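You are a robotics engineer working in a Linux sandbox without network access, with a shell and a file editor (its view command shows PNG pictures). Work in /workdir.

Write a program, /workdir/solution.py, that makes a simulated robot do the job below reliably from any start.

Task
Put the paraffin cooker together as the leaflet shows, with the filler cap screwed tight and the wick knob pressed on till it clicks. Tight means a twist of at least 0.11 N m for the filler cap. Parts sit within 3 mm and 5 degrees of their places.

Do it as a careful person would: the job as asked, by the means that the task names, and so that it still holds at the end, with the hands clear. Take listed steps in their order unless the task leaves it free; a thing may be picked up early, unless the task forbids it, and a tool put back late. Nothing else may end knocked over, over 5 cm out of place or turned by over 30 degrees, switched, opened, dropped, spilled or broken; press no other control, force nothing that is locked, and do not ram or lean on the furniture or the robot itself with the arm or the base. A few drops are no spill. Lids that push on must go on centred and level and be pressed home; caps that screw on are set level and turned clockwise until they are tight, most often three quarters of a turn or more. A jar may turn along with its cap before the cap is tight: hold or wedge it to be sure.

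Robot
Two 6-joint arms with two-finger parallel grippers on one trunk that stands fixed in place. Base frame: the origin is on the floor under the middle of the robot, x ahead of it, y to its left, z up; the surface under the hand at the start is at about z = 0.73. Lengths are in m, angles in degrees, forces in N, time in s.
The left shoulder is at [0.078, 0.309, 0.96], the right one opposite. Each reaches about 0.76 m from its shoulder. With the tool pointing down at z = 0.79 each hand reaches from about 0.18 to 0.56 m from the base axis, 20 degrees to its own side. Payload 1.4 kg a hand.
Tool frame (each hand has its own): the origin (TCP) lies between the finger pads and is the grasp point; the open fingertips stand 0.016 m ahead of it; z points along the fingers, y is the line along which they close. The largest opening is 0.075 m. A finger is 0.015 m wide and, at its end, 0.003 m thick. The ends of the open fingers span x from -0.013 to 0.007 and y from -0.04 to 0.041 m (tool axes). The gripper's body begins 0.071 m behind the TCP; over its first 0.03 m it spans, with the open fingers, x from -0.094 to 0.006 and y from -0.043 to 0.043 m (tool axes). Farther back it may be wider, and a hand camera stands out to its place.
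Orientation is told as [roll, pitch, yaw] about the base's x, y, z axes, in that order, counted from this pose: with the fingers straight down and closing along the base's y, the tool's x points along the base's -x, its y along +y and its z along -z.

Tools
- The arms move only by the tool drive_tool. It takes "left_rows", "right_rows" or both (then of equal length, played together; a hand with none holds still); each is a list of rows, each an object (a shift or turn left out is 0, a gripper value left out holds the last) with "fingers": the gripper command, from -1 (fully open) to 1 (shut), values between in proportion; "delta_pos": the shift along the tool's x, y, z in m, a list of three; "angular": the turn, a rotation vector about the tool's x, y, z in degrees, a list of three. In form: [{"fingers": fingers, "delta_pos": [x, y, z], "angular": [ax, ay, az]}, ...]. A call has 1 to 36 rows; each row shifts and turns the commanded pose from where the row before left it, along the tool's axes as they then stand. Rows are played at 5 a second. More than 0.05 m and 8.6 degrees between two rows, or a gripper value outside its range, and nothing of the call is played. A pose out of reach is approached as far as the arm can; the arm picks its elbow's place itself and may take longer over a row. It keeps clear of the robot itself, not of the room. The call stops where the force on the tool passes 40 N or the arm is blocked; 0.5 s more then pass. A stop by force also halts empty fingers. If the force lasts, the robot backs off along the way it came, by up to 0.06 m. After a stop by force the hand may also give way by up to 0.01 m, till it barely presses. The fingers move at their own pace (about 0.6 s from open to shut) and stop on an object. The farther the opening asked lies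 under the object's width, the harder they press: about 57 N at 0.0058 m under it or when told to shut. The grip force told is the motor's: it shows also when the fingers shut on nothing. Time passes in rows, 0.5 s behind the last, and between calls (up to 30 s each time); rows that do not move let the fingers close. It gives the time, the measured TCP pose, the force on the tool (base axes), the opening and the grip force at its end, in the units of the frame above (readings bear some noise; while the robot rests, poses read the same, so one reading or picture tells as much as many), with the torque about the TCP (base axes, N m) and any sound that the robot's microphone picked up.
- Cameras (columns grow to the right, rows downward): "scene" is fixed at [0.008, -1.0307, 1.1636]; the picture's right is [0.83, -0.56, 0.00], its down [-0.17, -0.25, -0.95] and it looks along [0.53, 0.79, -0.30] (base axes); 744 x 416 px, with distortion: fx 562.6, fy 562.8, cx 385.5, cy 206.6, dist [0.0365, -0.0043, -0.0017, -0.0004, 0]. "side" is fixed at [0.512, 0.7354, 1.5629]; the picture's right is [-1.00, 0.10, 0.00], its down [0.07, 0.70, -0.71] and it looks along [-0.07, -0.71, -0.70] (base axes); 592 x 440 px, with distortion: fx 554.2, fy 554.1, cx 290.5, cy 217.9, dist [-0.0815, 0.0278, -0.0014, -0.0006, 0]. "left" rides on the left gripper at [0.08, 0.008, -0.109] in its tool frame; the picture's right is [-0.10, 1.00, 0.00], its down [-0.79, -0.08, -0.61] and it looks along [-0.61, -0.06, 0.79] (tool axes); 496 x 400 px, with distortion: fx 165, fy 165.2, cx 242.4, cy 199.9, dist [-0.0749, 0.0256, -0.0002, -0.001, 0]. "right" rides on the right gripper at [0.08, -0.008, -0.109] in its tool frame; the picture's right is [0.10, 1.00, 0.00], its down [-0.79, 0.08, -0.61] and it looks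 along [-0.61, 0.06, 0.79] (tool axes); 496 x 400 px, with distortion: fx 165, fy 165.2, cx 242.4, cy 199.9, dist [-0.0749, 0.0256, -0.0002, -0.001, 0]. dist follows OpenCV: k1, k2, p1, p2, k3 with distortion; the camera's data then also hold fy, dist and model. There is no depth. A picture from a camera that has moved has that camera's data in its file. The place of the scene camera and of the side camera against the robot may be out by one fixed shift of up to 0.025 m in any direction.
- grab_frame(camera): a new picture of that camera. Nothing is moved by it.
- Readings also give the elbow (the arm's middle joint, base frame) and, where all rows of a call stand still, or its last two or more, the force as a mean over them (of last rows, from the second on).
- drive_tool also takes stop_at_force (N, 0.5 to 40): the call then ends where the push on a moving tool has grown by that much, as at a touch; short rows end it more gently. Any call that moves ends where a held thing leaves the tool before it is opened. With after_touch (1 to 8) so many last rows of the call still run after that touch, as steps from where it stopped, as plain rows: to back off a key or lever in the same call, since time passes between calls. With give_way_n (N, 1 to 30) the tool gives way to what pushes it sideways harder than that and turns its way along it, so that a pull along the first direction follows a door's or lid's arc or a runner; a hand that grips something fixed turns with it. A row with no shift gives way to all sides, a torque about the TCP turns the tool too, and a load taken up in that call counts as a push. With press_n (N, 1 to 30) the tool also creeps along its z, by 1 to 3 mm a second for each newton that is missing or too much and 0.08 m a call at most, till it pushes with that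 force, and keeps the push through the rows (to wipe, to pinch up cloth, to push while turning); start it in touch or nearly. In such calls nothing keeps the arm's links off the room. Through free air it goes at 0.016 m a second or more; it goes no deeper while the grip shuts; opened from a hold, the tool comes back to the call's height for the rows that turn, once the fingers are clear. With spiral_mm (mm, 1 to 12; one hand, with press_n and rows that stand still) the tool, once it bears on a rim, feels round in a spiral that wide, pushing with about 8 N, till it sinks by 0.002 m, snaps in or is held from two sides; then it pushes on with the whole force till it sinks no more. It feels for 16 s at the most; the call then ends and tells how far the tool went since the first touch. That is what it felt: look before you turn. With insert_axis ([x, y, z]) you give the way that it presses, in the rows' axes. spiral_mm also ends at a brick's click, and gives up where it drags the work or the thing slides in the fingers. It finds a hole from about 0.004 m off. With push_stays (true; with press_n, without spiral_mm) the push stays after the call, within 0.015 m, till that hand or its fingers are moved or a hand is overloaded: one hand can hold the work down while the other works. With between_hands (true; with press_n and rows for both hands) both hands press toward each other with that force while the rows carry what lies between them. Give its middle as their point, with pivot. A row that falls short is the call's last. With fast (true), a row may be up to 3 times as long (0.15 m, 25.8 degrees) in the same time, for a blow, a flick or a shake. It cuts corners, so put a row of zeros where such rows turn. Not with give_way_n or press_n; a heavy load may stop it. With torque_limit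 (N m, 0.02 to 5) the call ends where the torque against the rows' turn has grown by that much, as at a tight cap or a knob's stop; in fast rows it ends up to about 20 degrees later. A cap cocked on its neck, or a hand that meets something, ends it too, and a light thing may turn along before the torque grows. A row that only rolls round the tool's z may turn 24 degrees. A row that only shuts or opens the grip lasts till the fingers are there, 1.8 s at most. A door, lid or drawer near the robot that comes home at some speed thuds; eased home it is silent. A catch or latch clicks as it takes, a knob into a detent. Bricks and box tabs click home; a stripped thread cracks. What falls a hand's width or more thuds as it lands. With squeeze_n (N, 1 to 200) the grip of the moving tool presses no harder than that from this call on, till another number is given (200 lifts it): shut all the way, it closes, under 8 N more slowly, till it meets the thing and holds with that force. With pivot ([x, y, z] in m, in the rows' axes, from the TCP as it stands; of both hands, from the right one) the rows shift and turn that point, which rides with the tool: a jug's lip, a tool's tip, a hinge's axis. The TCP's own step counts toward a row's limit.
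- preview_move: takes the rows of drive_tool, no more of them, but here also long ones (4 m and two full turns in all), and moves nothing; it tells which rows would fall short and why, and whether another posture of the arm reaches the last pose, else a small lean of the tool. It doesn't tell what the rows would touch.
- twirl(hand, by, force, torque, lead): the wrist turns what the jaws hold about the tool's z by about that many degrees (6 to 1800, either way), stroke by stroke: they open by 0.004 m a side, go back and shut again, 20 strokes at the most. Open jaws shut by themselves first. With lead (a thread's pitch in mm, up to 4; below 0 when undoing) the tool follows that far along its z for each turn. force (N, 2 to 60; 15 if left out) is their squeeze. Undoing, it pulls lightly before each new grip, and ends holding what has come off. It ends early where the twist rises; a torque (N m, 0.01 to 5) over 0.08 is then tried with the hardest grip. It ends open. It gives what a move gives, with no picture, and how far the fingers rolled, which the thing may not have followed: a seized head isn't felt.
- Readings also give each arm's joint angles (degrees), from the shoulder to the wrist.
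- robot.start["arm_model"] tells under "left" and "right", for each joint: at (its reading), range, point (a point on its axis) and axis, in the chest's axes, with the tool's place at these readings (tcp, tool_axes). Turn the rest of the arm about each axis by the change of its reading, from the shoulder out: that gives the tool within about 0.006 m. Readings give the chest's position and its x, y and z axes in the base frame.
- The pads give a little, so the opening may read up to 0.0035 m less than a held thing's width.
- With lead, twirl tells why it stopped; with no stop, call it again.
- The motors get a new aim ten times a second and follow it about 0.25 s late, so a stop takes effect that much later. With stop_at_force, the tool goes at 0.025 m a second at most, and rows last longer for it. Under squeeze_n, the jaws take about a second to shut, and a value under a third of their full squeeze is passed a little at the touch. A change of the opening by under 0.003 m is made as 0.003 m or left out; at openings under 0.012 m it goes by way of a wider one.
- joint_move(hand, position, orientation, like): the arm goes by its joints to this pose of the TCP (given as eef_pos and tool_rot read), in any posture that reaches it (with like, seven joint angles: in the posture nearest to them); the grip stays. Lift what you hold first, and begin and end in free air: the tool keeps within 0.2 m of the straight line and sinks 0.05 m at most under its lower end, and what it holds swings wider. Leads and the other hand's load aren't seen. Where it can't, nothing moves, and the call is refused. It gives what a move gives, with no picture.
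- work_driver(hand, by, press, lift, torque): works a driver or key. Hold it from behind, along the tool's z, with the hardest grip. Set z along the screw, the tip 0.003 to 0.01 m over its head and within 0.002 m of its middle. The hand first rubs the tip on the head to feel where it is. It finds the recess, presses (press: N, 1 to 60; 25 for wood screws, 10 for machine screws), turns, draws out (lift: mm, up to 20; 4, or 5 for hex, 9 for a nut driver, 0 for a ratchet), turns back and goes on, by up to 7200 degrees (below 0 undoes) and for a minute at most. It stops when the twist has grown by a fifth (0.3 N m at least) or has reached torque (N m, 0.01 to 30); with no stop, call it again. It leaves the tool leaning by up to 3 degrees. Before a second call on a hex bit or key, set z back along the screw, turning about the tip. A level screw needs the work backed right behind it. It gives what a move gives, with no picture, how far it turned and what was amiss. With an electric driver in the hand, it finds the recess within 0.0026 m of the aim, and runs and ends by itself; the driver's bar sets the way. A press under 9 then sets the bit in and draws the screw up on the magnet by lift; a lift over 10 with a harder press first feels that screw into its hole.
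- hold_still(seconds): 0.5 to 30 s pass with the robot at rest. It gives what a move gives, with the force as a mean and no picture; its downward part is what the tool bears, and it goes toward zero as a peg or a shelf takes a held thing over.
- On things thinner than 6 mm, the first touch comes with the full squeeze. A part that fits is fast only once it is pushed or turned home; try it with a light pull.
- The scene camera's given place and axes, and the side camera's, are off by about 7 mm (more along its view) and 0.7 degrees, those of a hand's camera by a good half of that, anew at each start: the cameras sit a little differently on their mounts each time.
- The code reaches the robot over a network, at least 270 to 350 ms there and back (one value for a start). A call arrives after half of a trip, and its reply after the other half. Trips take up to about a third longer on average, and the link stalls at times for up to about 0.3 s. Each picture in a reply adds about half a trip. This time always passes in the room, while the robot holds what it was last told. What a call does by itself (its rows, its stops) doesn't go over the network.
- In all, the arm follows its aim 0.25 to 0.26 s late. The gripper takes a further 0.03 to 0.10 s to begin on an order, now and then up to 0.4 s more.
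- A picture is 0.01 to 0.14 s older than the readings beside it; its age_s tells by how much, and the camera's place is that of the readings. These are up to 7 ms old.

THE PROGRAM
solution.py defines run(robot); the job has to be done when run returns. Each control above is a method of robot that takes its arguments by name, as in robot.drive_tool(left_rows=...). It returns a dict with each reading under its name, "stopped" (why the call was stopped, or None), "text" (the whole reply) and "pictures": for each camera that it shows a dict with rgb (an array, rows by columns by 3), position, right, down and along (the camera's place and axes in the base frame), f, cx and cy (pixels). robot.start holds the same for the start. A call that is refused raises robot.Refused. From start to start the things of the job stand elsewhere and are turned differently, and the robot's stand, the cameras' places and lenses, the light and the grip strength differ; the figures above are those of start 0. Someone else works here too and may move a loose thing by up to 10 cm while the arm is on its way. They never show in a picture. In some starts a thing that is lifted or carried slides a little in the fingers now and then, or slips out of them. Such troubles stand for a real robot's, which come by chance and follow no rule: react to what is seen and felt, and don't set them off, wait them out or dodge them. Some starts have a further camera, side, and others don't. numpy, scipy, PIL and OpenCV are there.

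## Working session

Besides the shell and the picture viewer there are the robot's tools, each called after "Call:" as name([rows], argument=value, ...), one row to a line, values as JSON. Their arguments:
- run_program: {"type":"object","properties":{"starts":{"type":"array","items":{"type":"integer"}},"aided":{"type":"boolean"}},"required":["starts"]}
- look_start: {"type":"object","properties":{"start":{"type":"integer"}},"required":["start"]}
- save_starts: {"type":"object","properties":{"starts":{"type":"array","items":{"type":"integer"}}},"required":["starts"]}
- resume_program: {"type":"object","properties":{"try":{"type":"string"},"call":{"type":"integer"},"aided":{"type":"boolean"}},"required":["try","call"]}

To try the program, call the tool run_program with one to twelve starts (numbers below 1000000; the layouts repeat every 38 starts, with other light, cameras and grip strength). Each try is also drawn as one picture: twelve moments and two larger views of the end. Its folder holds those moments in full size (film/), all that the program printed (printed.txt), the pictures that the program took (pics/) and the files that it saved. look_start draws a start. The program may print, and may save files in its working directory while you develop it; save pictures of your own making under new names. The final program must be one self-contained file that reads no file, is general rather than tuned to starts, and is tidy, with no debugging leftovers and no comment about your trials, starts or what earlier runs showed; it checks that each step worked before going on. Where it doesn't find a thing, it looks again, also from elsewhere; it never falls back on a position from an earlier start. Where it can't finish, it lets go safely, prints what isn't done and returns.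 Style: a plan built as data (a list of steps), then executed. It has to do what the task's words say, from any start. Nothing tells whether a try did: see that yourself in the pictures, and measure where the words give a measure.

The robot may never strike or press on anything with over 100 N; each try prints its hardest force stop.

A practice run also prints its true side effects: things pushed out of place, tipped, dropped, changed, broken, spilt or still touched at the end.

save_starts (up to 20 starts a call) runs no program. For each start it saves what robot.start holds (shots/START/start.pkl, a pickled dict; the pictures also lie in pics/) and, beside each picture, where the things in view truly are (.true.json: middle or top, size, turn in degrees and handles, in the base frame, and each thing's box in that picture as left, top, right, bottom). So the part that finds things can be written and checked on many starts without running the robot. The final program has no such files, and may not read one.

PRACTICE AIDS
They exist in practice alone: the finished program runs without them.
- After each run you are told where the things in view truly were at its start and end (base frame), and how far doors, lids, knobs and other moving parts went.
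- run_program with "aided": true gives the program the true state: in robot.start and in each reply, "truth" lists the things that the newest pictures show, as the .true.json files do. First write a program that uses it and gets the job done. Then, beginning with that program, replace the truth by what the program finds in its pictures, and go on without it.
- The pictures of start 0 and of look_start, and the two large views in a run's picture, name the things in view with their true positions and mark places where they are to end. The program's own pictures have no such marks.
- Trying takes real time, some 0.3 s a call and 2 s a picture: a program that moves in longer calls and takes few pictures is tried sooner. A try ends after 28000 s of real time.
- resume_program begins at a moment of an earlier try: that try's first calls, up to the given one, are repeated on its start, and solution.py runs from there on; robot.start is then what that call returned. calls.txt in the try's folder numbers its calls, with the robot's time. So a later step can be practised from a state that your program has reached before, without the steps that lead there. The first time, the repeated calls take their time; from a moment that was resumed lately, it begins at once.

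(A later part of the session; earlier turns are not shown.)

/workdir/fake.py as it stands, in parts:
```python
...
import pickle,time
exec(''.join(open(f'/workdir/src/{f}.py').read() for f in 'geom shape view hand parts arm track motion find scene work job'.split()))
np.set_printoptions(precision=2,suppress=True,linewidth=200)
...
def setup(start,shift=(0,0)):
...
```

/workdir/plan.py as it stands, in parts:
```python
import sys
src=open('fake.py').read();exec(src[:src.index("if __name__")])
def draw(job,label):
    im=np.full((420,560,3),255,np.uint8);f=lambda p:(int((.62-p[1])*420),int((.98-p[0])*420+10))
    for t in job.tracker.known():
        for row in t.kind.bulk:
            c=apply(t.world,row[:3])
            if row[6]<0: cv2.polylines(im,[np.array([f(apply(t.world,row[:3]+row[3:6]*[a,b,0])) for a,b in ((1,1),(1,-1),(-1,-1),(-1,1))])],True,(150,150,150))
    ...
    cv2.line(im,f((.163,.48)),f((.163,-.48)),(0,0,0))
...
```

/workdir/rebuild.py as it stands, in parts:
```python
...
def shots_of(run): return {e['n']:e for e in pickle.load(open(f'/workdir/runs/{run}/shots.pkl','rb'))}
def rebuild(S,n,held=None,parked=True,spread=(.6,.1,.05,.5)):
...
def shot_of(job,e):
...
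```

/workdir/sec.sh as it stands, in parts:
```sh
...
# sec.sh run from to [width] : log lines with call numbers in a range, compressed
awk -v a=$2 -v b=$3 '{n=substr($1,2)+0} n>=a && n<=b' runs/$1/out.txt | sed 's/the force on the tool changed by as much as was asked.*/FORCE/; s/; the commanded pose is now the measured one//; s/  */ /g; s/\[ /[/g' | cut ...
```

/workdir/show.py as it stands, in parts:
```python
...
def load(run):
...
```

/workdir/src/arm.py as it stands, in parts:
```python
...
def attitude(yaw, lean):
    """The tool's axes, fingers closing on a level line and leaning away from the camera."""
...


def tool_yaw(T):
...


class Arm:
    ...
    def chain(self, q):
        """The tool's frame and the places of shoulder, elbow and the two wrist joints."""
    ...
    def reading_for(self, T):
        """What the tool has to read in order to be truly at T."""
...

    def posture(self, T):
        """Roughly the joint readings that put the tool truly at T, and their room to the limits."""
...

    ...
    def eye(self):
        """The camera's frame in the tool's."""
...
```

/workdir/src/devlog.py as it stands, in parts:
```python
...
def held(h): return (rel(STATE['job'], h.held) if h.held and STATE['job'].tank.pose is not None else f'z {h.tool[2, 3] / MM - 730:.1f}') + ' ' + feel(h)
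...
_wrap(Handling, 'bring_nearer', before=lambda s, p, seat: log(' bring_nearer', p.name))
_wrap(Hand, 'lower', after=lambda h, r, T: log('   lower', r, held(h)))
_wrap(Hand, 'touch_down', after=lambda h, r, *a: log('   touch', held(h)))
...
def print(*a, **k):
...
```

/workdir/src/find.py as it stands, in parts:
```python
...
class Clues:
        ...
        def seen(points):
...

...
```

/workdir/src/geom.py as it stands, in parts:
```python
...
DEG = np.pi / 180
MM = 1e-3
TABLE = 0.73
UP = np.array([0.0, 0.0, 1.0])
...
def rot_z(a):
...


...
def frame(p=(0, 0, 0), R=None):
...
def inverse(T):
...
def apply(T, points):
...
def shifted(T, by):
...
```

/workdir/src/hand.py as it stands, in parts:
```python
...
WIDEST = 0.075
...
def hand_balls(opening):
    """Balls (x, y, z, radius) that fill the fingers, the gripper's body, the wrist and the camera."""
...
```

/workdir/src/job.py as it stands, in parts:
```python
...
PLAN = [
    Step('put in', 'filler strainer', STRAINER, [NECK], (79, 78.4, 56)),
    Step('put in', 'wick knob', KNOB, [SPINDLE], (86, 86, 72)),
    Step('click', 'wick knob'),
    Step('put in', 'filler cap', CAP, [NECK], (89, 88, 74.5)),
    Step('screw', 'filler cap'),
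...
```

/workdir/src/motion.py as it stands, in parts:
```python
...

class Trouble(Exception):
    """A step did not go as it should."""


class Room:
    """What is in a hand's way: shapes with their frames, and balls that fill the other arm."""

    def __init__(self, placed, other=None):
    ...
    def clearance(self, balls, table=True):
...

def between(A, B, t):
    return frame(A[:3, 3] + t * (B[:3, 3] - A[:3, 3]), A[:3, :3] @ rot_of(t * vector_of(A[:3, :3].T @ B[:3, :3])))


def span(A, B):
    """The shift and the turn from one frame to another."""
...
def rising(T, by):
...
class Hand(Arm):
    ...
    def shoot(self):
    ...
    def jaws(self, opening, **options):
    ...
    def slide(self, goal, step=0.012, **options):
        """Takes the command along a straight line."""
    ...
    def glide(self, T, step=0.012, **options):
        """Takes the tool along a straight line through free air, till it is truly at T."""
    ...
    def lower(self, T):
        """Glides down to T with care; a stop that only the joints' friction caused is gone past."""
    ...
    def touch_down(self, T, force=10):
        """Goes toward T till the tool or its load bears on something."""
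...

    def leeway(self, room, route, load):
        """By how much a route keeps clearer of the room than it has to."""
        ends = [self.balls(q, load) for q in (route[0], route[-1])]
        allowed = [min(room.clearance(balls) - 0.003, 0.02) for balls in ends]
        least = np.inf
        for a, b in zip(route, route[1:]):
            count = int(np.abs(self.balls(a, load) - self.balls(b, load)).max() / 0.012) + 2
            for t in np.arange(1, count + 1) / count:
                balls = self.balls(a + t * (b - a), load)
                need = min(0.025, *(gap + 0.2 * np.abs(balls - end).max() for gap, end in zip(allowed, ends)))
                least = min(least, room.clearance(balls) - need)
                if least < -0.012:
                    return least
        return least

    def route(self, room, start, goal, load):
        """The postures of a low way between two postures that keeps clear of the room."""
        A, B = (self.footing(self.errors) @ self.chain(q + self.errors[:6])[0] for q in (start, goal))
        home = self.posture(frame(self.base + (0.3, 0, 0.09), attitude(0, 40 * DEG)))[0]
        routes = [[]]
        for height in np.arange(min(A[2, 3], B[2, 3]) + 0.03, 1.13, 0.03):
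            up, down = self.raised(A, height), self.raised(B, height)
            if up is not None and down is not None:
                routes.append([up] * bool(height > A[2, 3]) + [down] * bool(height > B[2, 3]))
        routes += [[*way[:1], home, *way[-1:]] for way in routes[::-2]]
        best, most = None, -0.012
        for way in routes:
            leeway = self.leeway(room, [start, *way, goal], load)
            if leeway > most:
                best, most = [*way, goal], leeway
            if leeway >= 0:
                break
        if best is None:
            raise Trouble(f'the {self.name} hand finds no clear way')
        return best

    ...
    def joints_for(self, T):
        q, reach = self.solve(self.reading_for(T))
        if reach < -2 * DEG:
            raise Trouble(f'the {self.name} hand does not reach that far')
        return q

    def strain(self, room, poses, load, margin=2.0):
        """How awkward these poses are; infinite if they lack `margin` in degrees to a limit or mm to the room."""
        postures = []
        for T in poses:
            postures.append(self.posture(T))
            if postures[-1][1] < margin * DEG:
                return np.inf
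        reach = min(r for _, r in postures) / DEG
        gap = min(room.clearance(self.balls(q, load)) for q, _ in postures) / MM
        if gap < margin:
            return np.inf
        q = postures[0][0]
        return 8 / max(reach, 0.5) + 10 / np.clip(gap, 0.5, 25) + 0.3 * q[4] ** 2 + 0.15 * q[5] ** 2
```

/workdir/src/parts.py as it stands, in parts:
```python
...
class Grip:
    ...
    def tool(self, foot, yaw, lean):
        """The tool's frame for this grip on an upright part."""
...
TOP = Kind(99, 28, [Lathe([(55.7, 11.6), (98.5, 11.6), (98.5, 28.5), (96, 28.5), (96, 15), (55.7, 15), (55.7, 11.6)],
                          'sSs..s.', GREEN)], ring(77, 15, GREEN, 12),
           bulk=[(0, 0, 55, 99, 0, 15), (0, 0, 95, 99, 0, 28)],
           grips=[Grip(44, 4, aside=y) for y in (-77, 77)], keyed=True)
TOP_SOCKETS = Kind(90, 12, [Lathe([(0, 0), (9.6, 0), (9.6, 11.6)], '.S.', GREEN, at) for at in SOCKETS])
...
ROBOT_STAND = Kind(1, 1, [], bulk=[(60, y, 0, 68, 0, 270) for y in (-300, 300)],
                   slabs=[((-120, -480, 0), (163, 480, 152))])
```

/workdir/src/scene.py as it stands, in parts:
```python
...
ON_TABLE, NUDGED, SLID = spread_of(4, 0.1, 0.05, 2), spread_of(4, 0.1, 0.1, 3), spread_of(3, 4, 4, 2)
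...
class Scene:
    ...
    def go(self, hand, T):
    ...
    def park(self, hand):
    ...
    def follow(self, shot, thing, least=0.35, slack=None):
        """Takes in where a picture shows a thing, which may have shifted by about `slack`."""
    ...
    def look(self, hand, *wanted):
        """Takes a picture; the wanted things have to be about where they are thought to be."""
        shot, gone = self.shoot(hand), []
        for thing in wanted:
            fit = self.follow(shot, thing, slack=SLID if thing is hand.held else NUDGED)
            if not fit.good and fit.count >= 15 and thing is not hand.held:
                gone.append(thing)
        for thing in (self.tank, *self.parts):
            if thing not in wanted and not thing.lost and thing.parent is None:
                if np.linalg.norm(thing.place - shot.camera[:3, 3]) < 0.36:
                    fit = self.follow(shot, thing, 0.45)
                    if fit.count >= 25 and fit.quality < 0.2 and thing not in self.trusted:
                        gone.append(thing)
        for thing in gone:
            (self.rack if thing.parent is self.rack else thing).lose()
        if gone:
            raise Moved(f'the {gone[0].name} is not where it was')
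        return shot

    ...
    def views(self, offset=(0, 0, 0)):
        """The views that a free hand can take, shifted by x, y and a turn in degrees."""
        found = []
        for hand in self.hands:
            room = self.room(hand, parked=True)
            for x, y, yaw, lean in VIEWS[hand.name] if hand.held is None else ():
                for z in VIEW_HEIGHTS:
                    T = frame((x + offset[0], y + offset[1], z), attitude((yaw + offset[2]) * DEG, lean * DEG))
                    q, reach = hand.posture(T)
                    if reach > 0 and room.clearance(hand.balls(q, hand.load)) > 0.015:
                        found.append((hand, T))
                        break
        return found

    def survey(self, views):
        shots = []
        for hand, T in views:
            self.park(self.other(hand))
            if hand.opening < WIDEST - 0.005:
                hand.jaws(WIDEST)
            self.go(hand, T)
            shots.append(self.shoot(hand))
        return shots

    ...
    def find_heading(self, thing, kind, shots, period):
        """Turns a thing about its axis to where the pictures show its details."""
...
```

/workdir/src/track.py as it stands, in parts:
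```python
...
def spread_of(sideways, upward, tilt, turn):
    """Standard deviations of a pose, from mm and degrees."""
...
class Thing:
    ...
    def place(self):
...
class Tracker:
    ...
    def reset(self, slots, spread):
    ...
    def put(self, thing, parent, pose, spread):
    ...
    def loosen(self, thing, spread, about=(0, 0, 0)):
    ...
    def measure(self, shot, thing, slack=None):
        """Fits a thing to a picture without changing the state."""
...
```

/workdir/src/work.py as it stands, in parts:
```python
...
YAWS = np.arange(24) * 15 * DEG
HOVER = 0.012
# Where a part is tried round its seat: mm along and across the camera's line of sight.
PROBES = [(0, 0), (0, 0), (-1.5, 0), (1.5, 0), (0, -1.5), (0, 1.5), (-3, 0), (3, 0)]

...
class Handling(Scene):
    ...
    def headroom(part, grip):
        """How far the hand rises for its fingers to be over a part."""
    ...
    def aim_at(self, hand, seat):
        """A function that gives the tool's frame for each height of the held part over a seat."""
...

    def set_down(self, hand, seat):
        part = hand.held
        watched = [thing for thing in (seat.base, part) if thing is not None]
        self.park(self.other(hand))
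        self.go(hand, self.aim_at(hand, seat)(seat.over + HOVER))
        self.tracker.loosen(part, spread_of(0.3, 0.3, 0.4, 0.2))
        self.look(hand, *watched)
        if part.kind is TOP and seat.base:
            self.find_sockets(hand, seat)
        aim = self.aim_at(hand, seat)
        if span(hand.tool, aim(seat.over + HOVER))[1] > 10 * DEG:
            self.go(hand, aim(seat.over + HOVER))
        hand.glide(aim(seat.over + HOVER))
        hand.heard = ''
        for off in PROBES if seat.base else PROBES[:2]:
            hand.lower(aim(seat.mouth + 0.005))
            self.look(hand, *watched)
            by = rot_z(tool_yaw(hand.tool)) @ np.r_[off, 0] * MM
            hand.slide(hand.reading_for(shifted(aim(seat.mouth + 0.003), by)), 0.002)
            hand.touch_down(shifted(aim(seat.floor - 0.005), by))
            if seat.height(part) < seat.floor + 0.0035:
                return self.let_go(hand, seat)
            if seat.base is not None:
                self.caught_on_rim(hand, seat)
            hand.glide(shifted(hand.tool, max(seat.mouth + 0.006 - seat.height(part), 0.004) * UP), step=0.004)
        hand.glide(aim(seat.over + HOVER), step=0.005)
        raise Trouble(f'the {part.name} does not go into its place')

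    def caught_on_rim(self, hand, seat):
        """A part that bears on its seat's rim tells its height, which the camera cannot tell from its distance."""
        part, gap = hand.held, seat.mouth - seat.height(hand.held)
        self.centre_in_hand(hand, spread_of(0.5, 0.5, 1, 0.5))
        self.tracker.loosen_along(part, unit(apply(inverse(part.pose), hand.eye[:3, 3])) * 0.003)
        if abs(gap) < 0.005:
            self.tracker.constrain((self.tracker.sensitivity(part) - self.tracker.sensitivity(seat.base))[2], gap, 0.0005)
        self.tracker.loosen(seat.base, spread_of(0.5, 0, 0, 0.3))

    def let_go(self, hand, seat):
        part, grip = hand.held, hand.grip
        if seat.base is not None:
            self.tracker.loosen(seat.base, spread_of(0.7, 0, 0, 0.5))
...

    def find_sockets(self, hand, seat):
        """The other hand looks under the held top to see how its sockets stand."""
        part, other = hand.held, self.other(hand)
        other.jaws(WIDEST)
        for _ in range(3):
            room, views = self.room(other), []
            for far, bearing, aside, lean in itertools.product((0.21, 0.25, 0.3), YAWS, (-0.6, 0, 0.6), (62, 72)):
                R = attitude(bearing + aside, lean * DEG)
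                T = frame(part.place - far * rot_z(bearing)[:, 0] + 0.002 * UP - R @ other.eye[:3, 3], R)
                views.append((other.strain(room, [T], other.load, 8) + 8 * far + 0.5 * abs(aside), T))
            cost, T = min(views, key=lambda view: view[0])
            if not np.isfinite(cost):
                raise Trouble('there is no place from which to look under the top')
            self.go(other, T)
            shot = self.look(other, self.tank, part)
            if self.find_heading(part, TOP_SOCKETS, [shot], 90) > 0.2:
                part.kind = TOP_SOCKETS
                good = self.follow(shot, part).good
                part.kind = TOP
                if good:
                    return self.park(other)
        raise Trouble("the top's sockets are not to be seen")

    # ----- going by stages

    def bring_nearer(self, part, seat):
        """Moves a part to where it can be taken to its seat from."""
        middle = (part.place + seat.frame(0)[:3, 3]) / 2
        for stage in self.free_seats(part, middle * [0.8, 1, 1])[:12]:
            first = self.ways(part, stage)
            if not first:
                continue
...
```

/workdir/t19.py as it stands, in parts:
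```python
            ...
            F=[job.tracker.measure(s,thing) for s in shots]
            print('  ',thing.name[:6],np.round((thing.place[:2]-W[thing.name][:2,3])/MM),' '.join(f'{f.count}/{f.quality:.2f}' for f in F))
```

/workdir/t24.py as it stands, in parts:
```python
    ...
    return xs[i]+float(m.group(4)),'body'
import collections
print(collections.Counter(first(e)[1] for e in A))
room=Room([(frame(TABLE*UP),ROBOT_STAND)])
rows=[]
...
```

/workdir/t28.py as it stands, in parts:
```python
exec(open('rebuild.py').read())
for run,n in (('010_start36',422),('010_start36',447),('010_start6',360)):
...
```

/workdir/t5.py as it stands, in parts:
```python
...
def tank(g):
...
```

```bash
cd /workdir && for r in 2 8; do echo "#### $r"; n=$(grep -n "== put in inner" runs/010_start$r/out.txt | head -1 | cut -d: -f1); sed -n "$n,\$p" runs/010_start$r/out.txt | sed 's/the force on the tool changed by as much as was asked.*/FORCE/; s/  */ /g; s/\[ /[/g; s/ yaw [-0-9]*//; s/ F \[.*//' | awk '/== put in outer/{exit} {print}' | grep -E "lower|touch|TRUE|let_go|set_down" | cut -c1-100 | head -24; done; python3 - <<'EOF'
import re,glob,numpy as np
np.set_printoptions(precision=1,suppress=True)
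L=[];Tt=[]
for f in glob.glob('/workdir/runs/010_*/out.txt'):
    last=None
    for l in open(f):
        m=re.search(r'(lower True|touch) \[(.*?)\] tilt.*lag \[(.*?)\]',l)
        if m:
            p=np.array(m.group(2).split(),float);g=np.array(m.group(3).split(),float)
            if m.group(1)=='touch':
                if last is not None: Tt.append(np.r_[p[:2]-last[:2],g])
            else: L.append(g);last=p
L=np.array(L);Tt=np.array(Tt);print(len(L),L.mean(0),L.std(0));print(len(Tt),Tt.mean(0),Tt.std(0))
EOF
```

```text
#### 2
[197] lower True z 66.9 lag [-0.8 0.1 -0.4]
[201] set_down tank [0. 0. 0.]
[205] lower True [-1.1 0.4 93.3] tilt [0.5 -0. ] lag [-0.5 0.3 0.2]
[209] touch [-0.9 -0.5 88.5] tilt [0.2 0. ] lag [0. 0. 0.]
[211] lower True [-0.1 -0. 91.7] tilt [-0.2 0. ] lag [-0.2 0. -0.7]
[215] touch [-0.6 -0.1 88.4] tilt [-0.2 -0. ] lag [0. 0. 0.]
[217] lower True [0.4 -0.1 92.2] tilt [0. 0.1] lag [0.2 -0. -0.4]
[221] touch [-2. -0.7 88.6] tilt [-0.1 0. ] lag [0. 0. 0.]
[223] lower True [0.2 0.3 93.3] tilt [-0.1 -0. ] lag [0. 0.1 0.2]
[227] touch [1.8 0.8 88.4] tilt [-0.4 -0.3] lag [0. 0. 0.]
[229] lower True [0.2 0.7 92.2] tilt [-0. -0.1] lag [0.1 0.3 -0.4]
[233] touch [1.3 -1.8 88.8] tilt [-0.1 0.1] lag [0. 0. 0.]
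[236] lower True [0.2 -1. 93.1] tilt [0. 0.] lag [0.2 -0.5 0.1]
[240] touch [0.1 1.1 88.2] tilt [-0.4 -0.2] lag [0. 0. 0.]
[242] lower True [-0.6 0.3 93. ] tilt [0.3 -0.1] lag [-0.2 0.1 -0. ]
[246] touch [-2.5 -1. 88.5] tilt [0.1 -0.2] lag [0. 0. 0.]
[249] lower True [0.8 1.2 94.3] tilt [-0.1 -0.3] lag [0.3 0.4 0.7]
[253] touch [3.8 1.4 89. ] tilt [-0.7 -0.2] lag [0. 0. 0.]
[255] set_down None [340. 120. 0.]
[260] lower True [-60.8 131.6 7. ] tilt [-0.2 -0.4] lag [0.3 -0.1 0.9]
[263] touch [-61. 130.8 -0.3] tilt [-0.2 -0.4] lag [0.4 -1. 4.5]
[263] let_go [-61. 130.8 -0.3] tilt [-0.2 -0.4] lag [0.4 -1. 4.5]
[272] lower True z 68.3 lag [0.5 0.6 0.7]
[276] set_down tank [0. 0. 0.]
#### 8
[193] lower True z 68.1 lag [-0.3 -0.1 0.5]
[197] set_down tank [0. 0. 0.]
[201] lower True [0.8 -1.4 91. ] tilt [0.1 0.3] lag [0.7 -0.9 -1.7]
[204] touch [1.1 -0.5 88.7] tilt [-0. 0.1] lag [0. 0. 0.]
[206] lower True [0.6 -0.7 92.5] tilt [-0. 0.2] lag [0.3 -0.2 -0.2]
[210] touch [-0.9 0.3 88.3] tilt [-0.2 -0.2] lag [0. 0. 0.]
[212] lower True [-0.1 0.6 94. ] tilt [0.3 0.1] lag [0.2 0.4 0.5]
[216] touch [-1.7 -1.2 88.7] tilt [0.3 0.1] lag [0. 0. 0.]
[218] lower True [-0.3 0.1 93.4] tilt [-0.2 0.1] lag [-0.2 0.1 0.2]
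[222] touch [1.3 0.6 88.3] tilt [-0.3 -0.1] lag [0. 0. 0.]
[225] lower True [0.5 0. 93.8] tilt [-0.1 0.1] lag [0.2 0.1 0.4]
[229] touch [0.6 -1.1 87.9] tilt [0.2 -0.4] lag [0. 0. 0.]
[231] lower True [0.5 -0.6 93.2] tilt [-0.1 0. ] lag [0.2 -0.3 0.1]
[235] touch [-1.4 0.2 88.5] tilt [-0. 0.2] lag [0. 0. 0.]
[237] lower True [-0.4 -0.5 91.9] tilt [0.1 0.2] lag [-0.2 -0.1 -0.5]
[241] touch [-1.4 -1.5 88.6] tilt [-0.2 -0.2] lag [0. 0. 0.]
[244] lower True [0.7 0.7 94.9] tilt [-0.2 -0.1] lag [0.3 0.3 1. ]
[248] touch [2.6 2.2 88.3] tilt [-0.1 -0.4] lag [0. 0. 0.]
[250] set_down None [370. 90. 0.]
[254] lower True [-77.8 121.4 6.1] tilt [-0.3 0.2] lag [-0.2 -0. 0.8]
[257] touch [-77.9 122.9 -0. ] tilt [-0.3 -0.3] lag [0. 0. 0.]
[257] let_go [-77.9 122.9 -0. ] tilt [-0.3 -0.3] lag [0. 0. 0.]
[267] lower True z 67.6 lag [-0.5 0.6 0.5]
[271] set_down tank [0. 0. 0.]
106 [-0.1  0.1  0.4] [0.5 0.4 0.6]
106 [ 0.7 -0.1  0.1 -0.   0.5] [2.3 1.7 0.6 0.5 1.5]
```

```bash
cd /workdir && export OMP_NUM_THREADS=1 && grep -E "look (19[0-9]|2[0-2][0-9]) " runs/010_start2/out.txt | cut -c1-150; cat relinfo.py | head -20; python3 - <<'EOF'
import re,glob
for f in sorted(glob.glob('/workdir/runs/010_*/out.txt')):
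    o=[];name=None
    for l in open(f):
        if '== ' in l: o.append([l.split('== ')[1].split(' t ')[0].split()[-2 if 'tube' not in l else -3][:3]+l.split('== ')[1].split(' t ')[0].split()[-1][:4],0])
        if ' rim ' in l: o[-1][1]+=1
    print(f.split('/')[-2],' '.join(f'{a}:{b}' for a,b in o if b))
EOF
```

```text
[192]    look 192 right tank:388/0.66/1.4 tank~:388/0.66/1.3 stand:79/0.54/0.6
[195]    look 195 right inner:140/0.68/2.2 inner~:140/0.67/1.0 outer:78/0.71/0.7 stand:205/0.52/1.9
[198]    look 198 right inner:164/0.63/1.6 inner~:164/0.63/1.1 stand:167/0.50/1.3
[203]    look 203 right tank:304/0.68/1.5 tank~:304/0.68/1.3 inner:124/0.58/1.2 inner~:133/0.52/2.4 stand:120/0.48/1.6
[206]    look 206 right tank:313/0.69/0.7 tank~:313/0.69/0.4 inner:125/0.56/0.8 inner~:129/0.57/1.3 stand:119/0.47/1.1
[212]    look 212 right tank:309/0.69/1.3 tank~:309/0.68/0.9 inner:127/0.63/2.7 inner~:125/0.63/1.2 stand:120/0.48/1.1
[218]    look 218 right tank:304/0.68/2.3 tank~:304/0.69/1.0 inner:130/0.57/2.6 inner~:130/0.58/1.4 stand:117/0.47/1.4
[224]    look 224 right tank:304/0.69/1.4 tank~:304/0.69/0.5 inner:128/0.62/1.6 inner~:136/0.59/1.7 stand:110/0.46/1.5
import pickle,sys,numpy as np
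name=sys.argv[1]
for run in sys.argv[2:]:
    S=pickle.load(open(f'/workdir/runs/{run}/shots.pkl','rb'));o=[]
    for e in S:
        T={t['name']:t for t in e['truth']} if e['truth'] else {}
        c=[t for t in e['truth'] or [] if name in t['name']];k=T.get('cooker tank')
        if not k or 'tank' not in e['things']: continue
        a=np.radians(k['yaw']+90);R=np.array([[np.cos(a),np.sin(a)],[-np.sin(a),np.cos(a)]])
        for c in c:
            d=R@np.subtract(c['centre'][:2],k['centre'][:2])*1000
            if np.hypot(*d)<100:
                n=[n for n in e['things'] if name in n and np.linalg.norm(e['things'][n][:2,3]-c['centre'][:2])<.03]
                m=(np.linalg.inv(e['things']['tank'])@e['things'][n[0]])[:3,3]*1000 if n else np.zeros(3)
                s=f"({d[0]:.0f},{d[1]:.0f},{c['foot_top_z'][0]*1000-730:.0f}) y{(c['yaw']-k['yaw']+180)%360-180:.0f} t{c['tilt']} est({m[0]:.1f},{m[1]:.1f},{m[2]:.1f})"
                if not o or s.split(' est')[0]!=o[-1].split(':')[1].split(' est')[0]: o.append(f"{e['n']}:"+s)
    print(run,'\n   '.join(o[:12]))
010_start2 filcap:1 inntube:9
010_start36 wiccarr:1 inntube:1 outtube:6
010_start37 
010_start6 
010_start7 inntube:2 burjack:1
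010_start8 inntube:8 outtube:3
```

```bash
cd /workdir && export OMP_NUM_THREADS=1 && python3 relinfo.py inner 010_start2 010_start8 | cut -c1-80; python3 show.py 4 010_start2:inner:130:203n,203,206n,206 010_start8:inner:130:199n,199,202n,202 2>&1 | tail -3
```

```text
010_start2 203:(-1,-1,99) y-39 t1 est(-1.1,-0.6,99.7)
   206:(0,0,93) y-40 t1 est(-0.0,0.1,93.3)
   212:(-1,-1,90) y-41 t3 est(-2.5,-1.8,91.9)
   218:(0,1,91) y-41 t1 est(-2.2,-1.2,92.7)
   224:(1,2,92) y-41 t1 est(1.1,1.3,93.5)
   230:(1,-0,92) y-41 t0 est(-2.2,-2.1,93.5)
   237:(4,-1,92) y-42 t1 est(3.7,-1.4,93.3)
   243:(0,2,92) y-42 t0 est(-2.8,-1.5,93.6)
   250:(3,3,94) y-42 t1 est(2.2,2.6,95.2)
   278:(-1,0,100) y1 t0 est(-2.9,1.8,102.1)
   281:(-0,-1,91) y1 t0 est(-1.3,0.1,93.7)
   287:(-2,1,90) y1 t0 est(-2.2,1.6,91.6)
010_start8 199:(2,-2,101) y-159 t1 est(2.0,-1.2,102.8)
   202:(0,0,89) y-158 t1 est(-0.4,-1.0,90.8)
   207:(-0,1,92) y-158 t0 est(-1.9,-2.4,94.0)
   213:(-1,4,94) y-157 t1 est(-1.2,3.8,94.9)
   219:(-1,-0,92) y-158 t0 est(-2.0,-2.5,93.9)
   226:(-0,2,93) y-157 t1 est(-0.3,2.0,94.3)
   232:(1,0,92) y-157 t0 est(-1.8,-2.5,94.0)
   238:(-0,3,91) y-157 t2 est(-1.9,-0.8,93.1)
   245:(1,4,94) y-157 t2 est(0.9,4.0,96.0)
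   273:(-3,-1,102) y-112 t0 est(-3.1,-0.6,102.8)
   276:(-2,-0,92) y-111 t1 est(-1.4,0.0,93.6)
   282:(0,0,72) y-111 t0 est(0.0,-0.0,72.0)
```

View /workdir/v/a.png

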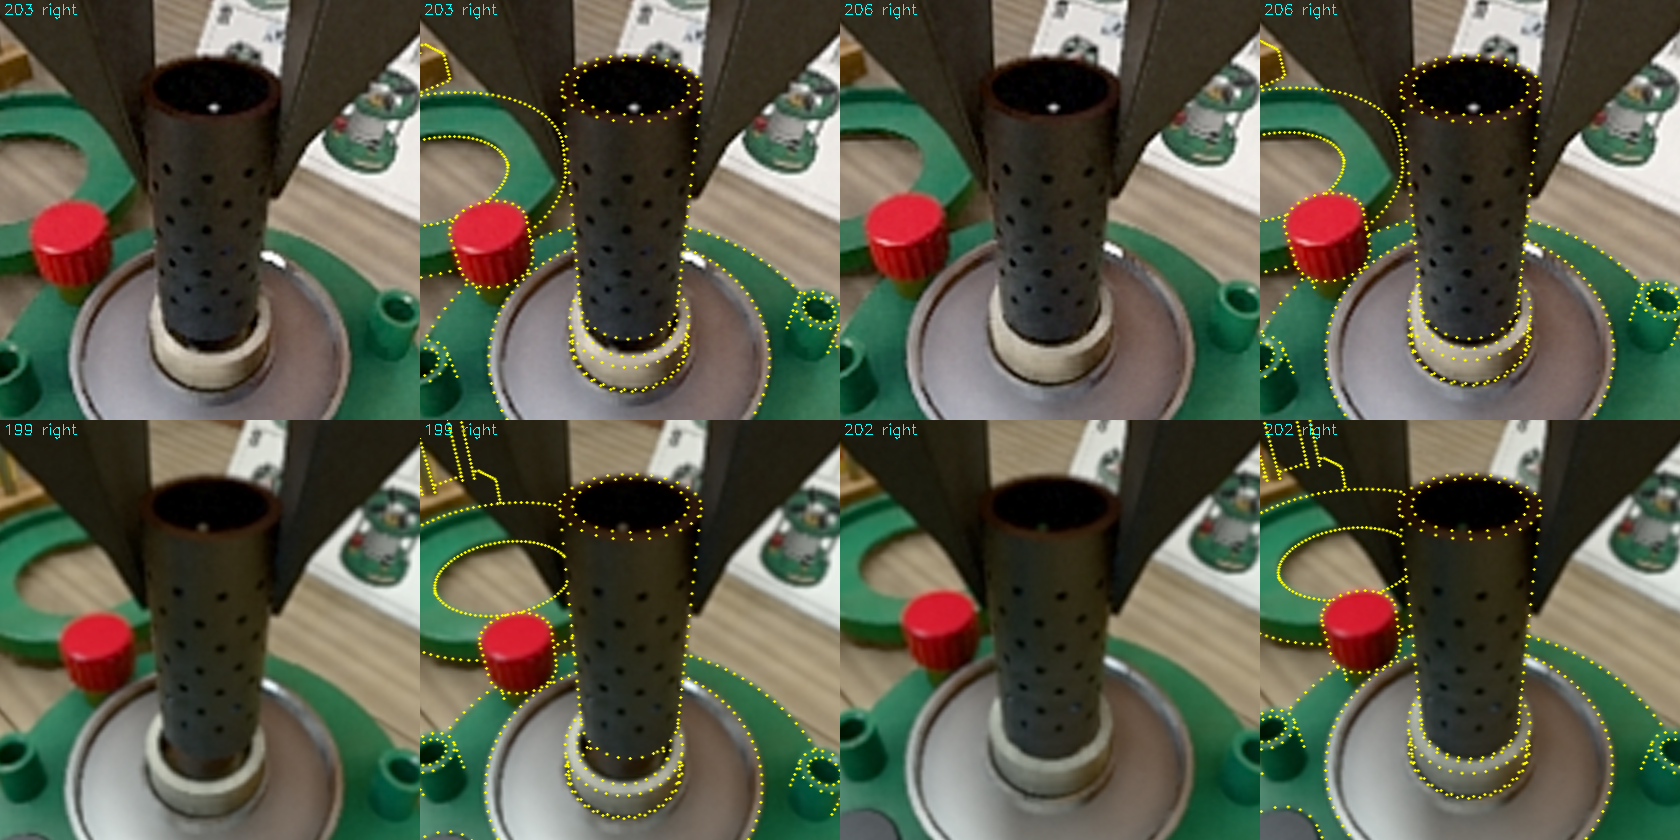

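```bash
cd /workdir && export OMP_NUM_THREADS=1 && cat > t29.py <<'EOF'
exec(open('rebuild.py').read())
import re
res={}
for run in sys.argv[1:]:
    S=shots_of(run);seen=set()
    for l in open(f'runs/{run}/out.txt'):
        m=re.match(r'\[(\d+)\]  TRUE (.*?) \[',l)
        if not m or int(m.group(1)) not in S: continue
        n,name=int(m.group(1)),m.group(2)
        job,hand,T=rebuild(S,n);shot=shot_of(job,S[n]);p=T[name]
        step=next(s for s in PLAN if s.name==name)
        W=p.world;o=[]
        for dz in (0,(step.heights[1]-step.heights[2])*MM):
            job.tracker.put(p,job.tank,inverse(job.tank.world)@shifted(W,dz*UP),spread_of(.5,.7,.5,1))
            job.tracker.reset(job.tank.slots,spread_of(.2,.1,.05,.2))
            f=job.tracker.measure(shot,p);o.append(f'{f.count}/{f.quality:.2f}')
            if dz==0:
                g=job.tracker.measure(shot,p,spread_of(1,3,3,1));o.append(f'z{g.shift[2]*1000:.1f}t{np.linalg.norm(g.shift[3:5])/DEG:.0f}q{g.quality:.2f}')
        res.setdefault(name.split()[0] if 'leg' in name else name+('2' if name in seen else ''),[]).append(' '.join(o));seen.add(name)
for k,v in res.items(): print(k,'|',' | '.join(v[:8]))
EOF
python3 t29.py 010_start2 010_start6 010_start7 010_start8 010_start36
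```

```text
filler strainer | 60/0.69 z1.2t1q0.69 76/0.38 | 59/0.73 z1.0t0q0.73 75/0.35 | 65/0.70 z1.9t0q0.71 82/0.41 | 63/0.69 z1.8t1q0.69 76/0.39 | 68/0.70 z1.3t1q0.71 85/0.32
wick knob | 48/0.69 z-0.5t1q0.69 50/0.54 | 50/0.66 z-0.3t0q0.66 53/0.36 | 53/0.69 z0.6t1q0.69 56/0.50 | 51/0.65 z0.4t2q0.65 53/0.46 | 49/0.60 z-0.1t0q0.60 52/0.40
filler cap | 58/0.75 z0.0t0q0.75 62/0.44 | 60/0.72 z-0.5t1q0.72 62/0.44 | 58/0.74 z-0.0t0q0.74 62/0.42 | 56/0.74 z-0.6t1q0.74 61/0.43 | 56/0.74 z-0.4t1q0.74 60/0.42
filler cap2 | 55/0.73 z-1.4t1q0.74 57/0.37 | 61/0.73 z-0.8t1q0.73 63/0.40 | 57/0.75 z-1.4t1q0.75 62/0.39 | 56/0.73 z-1.2t1q0.73 61/0.39 | 57/0.73 z-1.2t0q0.74 62/0.41
wick carrier | 140/0.68 z2.1t1q0.69 166/0.47 | 146/0.68 z0.7t1q0.68 183/0.44 | 146/0.73 z1.4t1q0.73 176/0.45 | 143/0.74 z1.4t1q0.74 188/0.45 | 141/0.73 z1.7t1q0.73 171/0.45
inner flame tube | 119/0.69 z1.1t1q0.69 152/0.48 | 111/0.64 z1.9t3q0.62 121/0.50 | 128/0.59 z0.7t3q0.59 159/0.48 | 127/0.64 z1.2t0q0.63 140/0.45 | 111/0.67 z1.3t0q0.67 140/0.53
outer flame tube | 178/0.65 z1.3t1q0.66 216/0.66 | 164/0.66 z0.6t1q0.66 189/0.68 | 180/0.54 z1.9t2q0.52 218/0.46 | 189/0.57 z1.3t1q0.59 219/0.57 | 170/0.75 z0.4t0q0.75 170/0.75
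burner jacket | 251/0.69 z0.1t0q0.69 251/0.69 | 207/0.64 z0.2t1q0.65 218/0.60 | 258/0.58 z0.1t0q0.58 260/0.59 | 255/0.65 z0.3t0q0.65 255/0.64 | 237/0.66 z1.2t1q0.60 240/0.54
flame spreader | 81/0.66 z2.2t1q0.67 82/0.65 | 76/0.64 z3.1t1q0.66 79/0.64 | 79/0.60 z3.3t0q0.62 82/0.61 | 83/0.64 z2.0t1q0.66 86/0.63 | 82/0.65 z2.0t0q0.66 85/0.61
leg | 24/0.72 z-2.1t0q0.69 35/0.55 | 55/0.65 z1.5t1q0.65 70/0.59 | 54/0.68 z0.5t1q0.67 72/0.66 | 51/0.55 z-2.1t2q0.56 72/0.49 | 24/0.55 z0.4t1q0.63 36/0.47 | 53/0.68 z0.3t1q0.67 67/0.56 | 54/0.66 z0.5t1q0.68 67/0.54 | 52/0.64 z-1.9t2q0.65 71/0.50
cooker top | 201/0.66 z0.4t0q0.66 201/0.63 | 206/0.56 z2.5t0q0.56 205/0.50 | 187/0.56 z1.2t0q0.56 187/0.55 | 189/0.57 z1.4t0q0.57 188/0.55
pot stand | 199/0.45 z-1.6t0q0.44 240/0.30 | 310/0.36 z-4.5t11q0.45 366/0.43 | 268/0.43 z-0.4t1q0.44 299/0.33 | 203/0.43 z-0.9t0q0.43 243/0.35
```

```bash
cd /workdir && cat > ed.py <<'EOF'
def sub(f,a,b):
    p=f'/workdir/src/{f}.py';s=open(p).read(); assert s.count(a)==1,(f,s.count(a),a); open(p,'w').write(s.replace(a,b))
def between_(f,a,b,new):
    p=f'/workdir/src/{f}.py';s=open(p).read(); i=s.index(a); j=s.index(b,i) if b else len(s); open(p,'w').write(s[:i]+new+s[j:])
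EOF
python3 - <<'EOF'
from ed import *
# --- the robot's own keep-off zone
sub('motion','''def between(A, B, t):''','''OWN_STAND = Room([(frame(TABLE * UP), ROBOT_STAND)])


def between(A, B, t):''')
sub('motion','''    def leeway(self, room, route, load):
        """By how much a route keeps clearer of the room than it has to."""
        ends = [self.balls(q, load) for q in (route[0], route[-1])]
        allowed = [min(room.clearance(balls) - 0.003, 0.02) for balls in ends]
''','''    def gap(self, room, q, load):
        """The clearance in a posture. The robot also keeps off its stand by where it reads itself to be."""
        gap, read = room.clearance(self.balls(q, load)), self.chain(q)[0]
        if read[0, 3] < 0.35:
            gap = min(gap, OWN_STAND.clearance(np.c_[apply(read, load[:, :3]), load[:, 3]], table=False) - 0.006)
        return gap

    def leeway(self, room, route, load):
        """By how much a route keeps clearer of the room than it has to."""
        ends = [self.balls(q, load) for q in (route[0], route[-1])]
        allowed = [min(self.gap(room, q, load) - 0.003, 0.02) for q in (route[0], route[-1])]
''')
sub('motion','''                balls = self.balls(a + t * (b - a), load)
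                need = min(0.025, *(gap + 0.2 * np.abs(balls - end).max() for gap, end in zip(allowed, ends)))
                least = min(least, room.clearance(balls) - need)
''','''                q = a + t * (b - a)
                balls = self.balls(q, load)
                need = min(0.025, *(gap + 0.2 * np.abs(balls - end).max() for gap, end in zip(allowed, ends)))
                least = min(least, self.gap(room, q, load) - need)
''')
sub('motion',"gap = min(room.clearance(self.balls(q, load)) for q, _ in postures) / MM","gap = min(self.gap(room, q, load) for q, _ in postures) / MM")
sub('motion','''class Trouble(Exception):
    """A step did not go as it should."""
''','''class Trouble(Exception):
    """A step did not go as it should."""


class NoWay(Trouble):
    """A hand cannot get to a place, and has not moved."""
''')
sub('motion',"raise Trouble(f'the {self.name} hand finds no clear way')","raise NoWay(f'the {self.name} hand finds no clear way')")
sub('motion',"raise Trouble(f'the {self.name} hand does not reach that far')","raise NoWay(f'the {self.name} hand does not reach that far')")
# --- looking
sub('scene','''            fit = self.follow(shot, thing, slack=SLID if thing is hand.held else NUDGED)
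            if not fit.good and fit.count >= 15 and thing is not hand.held:
''','''            held = isinstance(thing.parent, Hand)
            fit = self.follow(shot, thing, slack=SLID if held else NUDGED)
            if not fit.good and fit.count >= 15 and not held:
''')
sub('scene',"if reach > 0 and room.clearance(hand.balls(q, hand.load)) > 0.015:","if reach > 0 and hand.gap(room, q, hand.load) > 0.012:")
sub('scene','''            self.go(hand, T)
            shots.append(self.shoot(hand))
''','''            with contextlib.suppress(NoWay):
                self.go(hand, T)
                shots.append(self.shoot(hand))
''')
sub('geom','import collections\n','import collections\nimport contextlib\n')
# --- setting down
sub('work','''PROBES = [(0, 0), (0, 0), (-1.5, 0), (1.5, 0), (0, -1.5), (0, 1.5), (-3, 0), (3, 0)]''',
'''PROBES = [(0, 0), (0, 0), (-1, 0), (1, 0), (0, -1), (0, 1), (0, 0), (-2, 0), (2, 0), (-1, -1.5), (1, 1.5)]''')
between_('work','    def set_down(self, hand, seat):','    def caught_on_rim','''    def set_down(self, hand, seat):
        part, base = hand.held, [seat.base] if seat.base else []
        self.park(self.other(hand))
        self.go(hand, self.aim_at(hand, seat)(seat.over + HOVER))
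        self.tracker.loosen(part, spread_of(0.3, 0.3, 0.4, 0.2))
        self.look(hand, *base, part)
        if part.kind is TOP and base:
            self.hover(hand, seat)
            self.find_sockets(hand)
        aim = self.hover(hand, seat)
        hand.heard = ''
        for off in PROBES if base else PROBES[:2]:
            hand.lower(aim(seat.mouth + 0.005))
            self.look(hand, *base)
            self.feed(hand, seat, aim, rot_z(tool_yaw(hand.tool)) @ np.r_[off, 0] * MM)
            if seat.height(part) < seat.floor + 0.0035:
                return self.let_go(hand, seat)
            if base:
                self.caught_on_rim(hand, seat)
            hand.glide(shifted(hand.tool, max(seat.mouth + 0.016 - seat.height(part), 0.004) * UP), step=0.005)
            self.look(hand, *base, part)
        hand.glide(aim(seat.over + HOVER), step=0.005)
        raise Trouble(f'the {part.name} does not go into its place')

    def hover(self, hand, seat):
        """Holds the part level over its seat; gives the aim for it."""
        aim = self.aim_at(hand, seat)
        if span(hand.tool, aim(seat.over + HOVER))[1] > 10 * DEG:
            self.go(hand, aim(seat.over + HOVER))
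        hand.glide(aim(seat.over + HOVER))
        return aim

    @staticmethod
    def feed(hand, seat, aim, off):
        """Lowers the part into its seat, taking out on the way what the joints' friction adds sideways."""
        trim = off
        for height in seat.mouth + np.array([4, 3, 2, 1]) * MM if seat.base else ():
            hand.slide(hand.reading_for(shifted(aim(height), trim)), 0.002)
            miss = (seat.frame(0)[:3, 3] + off - hand.held.place) * [1, 1, 0]
            trim = trim + np.clip(0.7 * miss, -0.0008, 0.0008)
        hand.touch_down(shifted(aim(seat.floor - 0.005), trim))

''')
between_('work','    def find_sockets(self, hand, seat):','    # ----- going by stages','''    def find_sockets(self, hand):
        """The other hand looks under the held top to see how its sockets stand."""
        part, other = hand.held, self.other(hand)
        other.jaws(WIDEST)
        room, views = self.room(other), []
        for far, bearing, aside, lean in itertools.product((0.21, 0.25, 0.3), YAWS, (-0.6, 0, 0.6), (62, 72)):
            R = attitude(bearing + aside, lean * DEG)
            T = frame(part.place - far * rot_z(bearing)[:, 0] + 0.008 * UP - R @ other.eye[:3, 3], R)
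            cost = other.strain(room, [T], other.load, 8) + 8 * far + 0.5 * abs(aside) + span(other.tool, T)[0]
            views += [(cost, T)] if np.isfinite(cost) else []
        looks = 0
        for _, T in sorted(views, key=lambda view: view[0]):
            try:
                self.go(other, T)
            except NoWay:
                continue
            shot, looks = self.look(other, self.tank, part), looks + 1
            if self.find_heading(part, TOP_SOCKETS, [shot], 90) > 0.2:
                part.kind = TOP_SOCKETS
                good = self.follow(shot, part).good
                part.kind = TOP
                if good:
                    return self.park(other)
            if looks == 4:
                break
        raise Trouble("the top's sockets are not to be seen")

''')
EOF
sed -i "s/_wrap(Hand, 'lower', after=lambda h, r, T: log('   lower', r, held(h)))/_wrap(Hand, 'lower', after=lambda h, r, T: r or log('   lower', r, held(h)))/" src/devlog.py
export OMP_NUM_THREADS=1; (python3 fake.py $(seq 0 18) > v/f1.txt & python3 fake.py $(seq 19 37) > v/f2.txt; wait); cut -c1-75 v/f1.txt v/f2.txt; grep -c -e "--" v/f1.txt v/f2.txt; cut -c76- v/f1.txt v/f2.txt | grep -n -e "--"
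```

```text
 0 l35/2.7 l28/2.9 r35/2.9 [r48 35:120] r35/5.4 r28/1.7 r28/2.0 r35/3.2 r35
 1 r28/2.5 l35/4.8 l28/3.0 [r48 35:130] r35/5.5 r28/1.7 r28/1.9 r28/3.2 r20
 2 l10/2.5 l20/2.5 l28/3.4 [r62 0:120] r35/5.5 r20/1.9 r28/1.9 r28/3.0 r20/
 3 l28/2.7 r28/2.5 l35/2.8 [r48 35:130] r35/5.3 r20/1.6 r28/1.8 r28/3.1 r54
 4 r20/2.4 r35/4.2 r20/2.5 [r48 20:130] --      r10/1.8 r10/1.6 r20/2.8 r10
 5 r20/2.6 --      r35/2.9 [r48 42:120] r35/5.3 r20/1.6 r20/2.0 r28/3.0 r20
 6 r10/2.3 l10/2.9 l10/4.2 [r62 10:130] r48/9.8 r0/1.8  r0/2.5  r20/2.7 r20
 7 l20/2.3 l42/5.6 l10/2.6 [r62 0:120] l28/5.4 r42/2.3 r28/1.9 r35/3.2 r28/
 8 l20/2.5 l35/2.7 l10/5.6 [r62 0:120] l28/5.6 r20/1.7 r20/1.9 r28/3.1 r28/
 9 l20/2.5 l20/2.5 l20/2.6 [r62 10:120] r35/5.4 r28/1.8 r35/2.1 r35/3.3 r28
10 l28/2.6 --      r28/2.6 [r48 20:130] r35/5.3 r20/1.9 r20/2.0 r28/3.0 r20
11 l28/2.8 r28/2.5 r28/2.9 [r48 35:130] r35/5.2 r10/1.6 r20/2.2 r28/3.1 r20
12 r10/2.7 l20/3.7 r42/6.0 [r48 10:120] r42/6.6 r20/1.5 r20/1.6 r20/2.8 r10
13 r28/2.6 r35/2.6 l35/3.1 [r48 42:110] r28/5.3 r20/1.7 r28/1.9 r28/3.2 r28
14 l28/2.5 --      l28/2.9 [r48 20:130] l35/5.7 r42/2.2 r28/1.9 r54/4.0 r28
15 l35/3.0 r35/2.8 --      [r48 42:100] r35/5.3 r28/1.7 r28/1.9 r35/3.2 r28
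16 l48/3.5 r48/3.2 r35/2.8 [r48 42:80] r28/5.5 r28/1.7 r28/2.1 r35/3.3 r35/
17 l20/2.4 l20/2.6 --      [r62 10:130] l35/5.5 r20/1.7 r28/2.0 r35/3.3 r28
18 l48/3.5 r20/2.3 l35/3.0 [r48 42:130] r35/5.4 r0/1.6  r10/1.6 r20/2.9 r20
19 r28/2.6 l35/3.7 l35/3.0 [r48 35:120] r35/5.5 r20/1.6 r20/1.9 r28/3.0 r28
20 r35/3.0 r20/2.3 l28/2.9 [r48 35:130] r28/5.4 r20/1.8 r20/1.8 r28/3.0 r28
21 l35/3.2 r28/2.5 r42/3.1 [r48 42:110] r28/5.4 r28/1.8 r35/2.1 r42/3.4 r28
22 l42/3.3 l20/2.5 --      [r62 0:120] r35/5.4 l28/1.7 r28/2.2 r35/3.2 r35/
23 r35/3.3 r42/3.1 r48/3.4 [l62 42:60] r35/5.4 r35/1.8 r35/2.3 r35/3.4 r35/
24 l28/2.5 l42/4.0 l28/2.6 [r62 10:130] l28/5.7 r28/1.7 r28/2.1 r35/3.3 r28
25 l48/4.0 r28/2.5 r20/2.5 [r48 20:120] r20/5.4 r20/1.5 r20/1.7 r28/3.1 r20
26 r42/3.0 l48/4.5 r20/2.6 [r35 42:100] r28/5.5 r35/1.9 r20/1.7 r20/2.9 r20
27 r28/2.5 l42/2.9 l35/3.5 [l62 10:130] r42/5.6 r28/1.9 r42/2.2 r35/3.4 r42
28 l10/3.9 l20/2.6 l28/2.7 [r48 10:120] r35/5.4 r20/1.8 r28/2.0 r35/3.2 r28
29 r10/2.6 r20/2.3 r0/3.2  [r48 10:130] r28/5.5 r10/1.5 r20/1.7 r20/2.9 r20
30 l35/3.4 l20/2.6 l10/2.7 [r62 0:120] l35/5.4 r20/1.5 r20/1.8 r28/3.0 r20/
31 r20/2.4 l42/5.5 r35/2.9 [r35 42:110] r35/5.3 r35/2.0 r20/2.0 r48/3.8 r20
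32 l20/2.4 r20/2.5 l20/2.5 [r62 0:120] r35/5.4 r10/1.9 r20/1.9 r28/3.0 r20/
33 l0/3.3  r28/2.6 l35/3.4 [r62 0:120] r28/5.3 r20/1.5 r20/2.2 r28/2.9 r20/
34 l0/2.7  --      l10/2.5 [l62 0:100] r28/5.4 l28/1.8 r0/3.5  r20/2.8 r10/
35 l20/2.6 l20/2.8 r28/2.6 [r62 10:120] r35/5.3 r20/1.6 r28/1.8 r28/3.2 r28
36 l28/2.5 l10/2.8 l0/3.0  [r48 10:130] r28/5.8 r10/1.6 r10/2.4 r20/2.8 l35
37 r28/2.7 --      r20/2.5 [r35 20:130] r28/5.2 --      r10/1.7 r28/3.0 r10
v/f1.txt:6
v/f2.txt:3
```

```bash
cd /workdir && export OMP_NUM_THREADS=1 && python3 plan.py 4 37 34 14 15 17 5 10 22 && cat > t30.py <<'EOF'
src=open('fake.py').read();exec(src[:src.index("if __name__")])
for s,name in ((4,'wick carrier'),(37,'inner flame tube'),(37,'wick knob'),(34,'wick knob'),(15,'filler cap'),(17,'filler cap'),(5,'wick knob'),(10,'wick knob'),(14,'wick knob'),(22,'filler cap')):
    job,P=setup(s);part=P[name];best=[]
    for st in PLAN:
        if st.name==name: break
        if st.kind: job.tracker.put(P[st.name],job.tank,frame(np.r_[st.places[0],st.heights[2]]*MM),spread_of(1,1,1,1))
    g=part.kind.grips[0];load=hand_balls(g.opening)
    for hand in job.hands:
        room=job.room(hand,part,parked=True)
        for lean in np.arange(0,64,3)*DEG:
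            for yaw in np.arange(0,360,5)*DEG:
                Ts=rising(g.tool(part.place,yaw,lean),job.headroom(part,g));ps=[hand.posture(T) for T in Ts]
                if ps[0][1]<-6*DEG: continue
                gaps=[hand.gap(room,q,load)*1000 for q,_ in ps]
                best.append((min(min(r for _,r in ps)/DEG,*gaps),hand.name,round(lean/DEG),round(yaw/DEG),[round(r/DEG,1) for _,r in ps],np.round(gaps,1).tolist()))
    best.sort(key=lambda b:-b[0]);print(s,name,part.place[:2],*[str(b[1:]).replace('np.float64','') for b in best[:2]])
EOF
python3 t30.py
```

```text
4 wick carrier [ 0.21 -0.22] ('left', 63, 255, [(25.3), (25.4)], [-2.5, -0.7]) ('left', 63, 250, [(24.4), (24.5)], [-2.6, -1.1])
37 inner flame tube [ 0.21 -0.3 ] ('right', 0, 40, [(16.6), (22.5)], [1.8, 1.8]) ('right', 0, 45, [(16.2), (22.1)], [0.8, 4.2])
37 wick knob [ 0.2 -0. ] ('left', 51, 210, [(2.3), (2.3)], [4.7, 5.2]) ('right', 51, 150, [(1.7), (1.7)], [2.1, 2.1])
34 wick knob [0.19 0.23] ('right', 57, 150, [(5.5), (5.4)], [-1.2, -1.2]) ('right', 54, 150, [(5.6), (5.4)], [-1.3, -1.3])
15 filler cap [ 0.67 -0.12] ('right', 45, 60, [(3.0), (2.6)], [-7.4, 8.3]) ('right', 48, 65, [(1.7), (1.3)], [-8.2, 9.0])
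17 filler cap [0.66 0.35] ('left', 30, 30, [(5.0), (4.3)], [3.8, 4.5]) ('left', 27, 355, [(3.1), (2.0)], [4.4, 4.7])
5 wick knob [0.73 0.13] ('left', 51, 335, [(0.4), (0.8)], [-4.4, 8.2]) ('left', 57, 335, [(6.9), (7.3)], [-4.5, -2.2])
10 wick knob [0.75 0.29] ('left', 54, 340, [(5.0), (5.3)], [6.7, 7.7]) ('left', 54, 20, [(4.4), (4.7)], [2.6, 9.0])
14 wick knob [0.76 0.15] ('left', 63, 325, [(1.6), (2.8)], [-17.4, -13.5]) ('left', 63, 345, [(6.6), (7.3)], [-17.4, -13.8])
22 filler cap [0.78 0.28] ('left', 60, 350, [(-1.2), (0.9)], [-8.3, -0.6]) ('left', 60, 355, [(0.4), (1.8)], [-8.6, -7.3])
```

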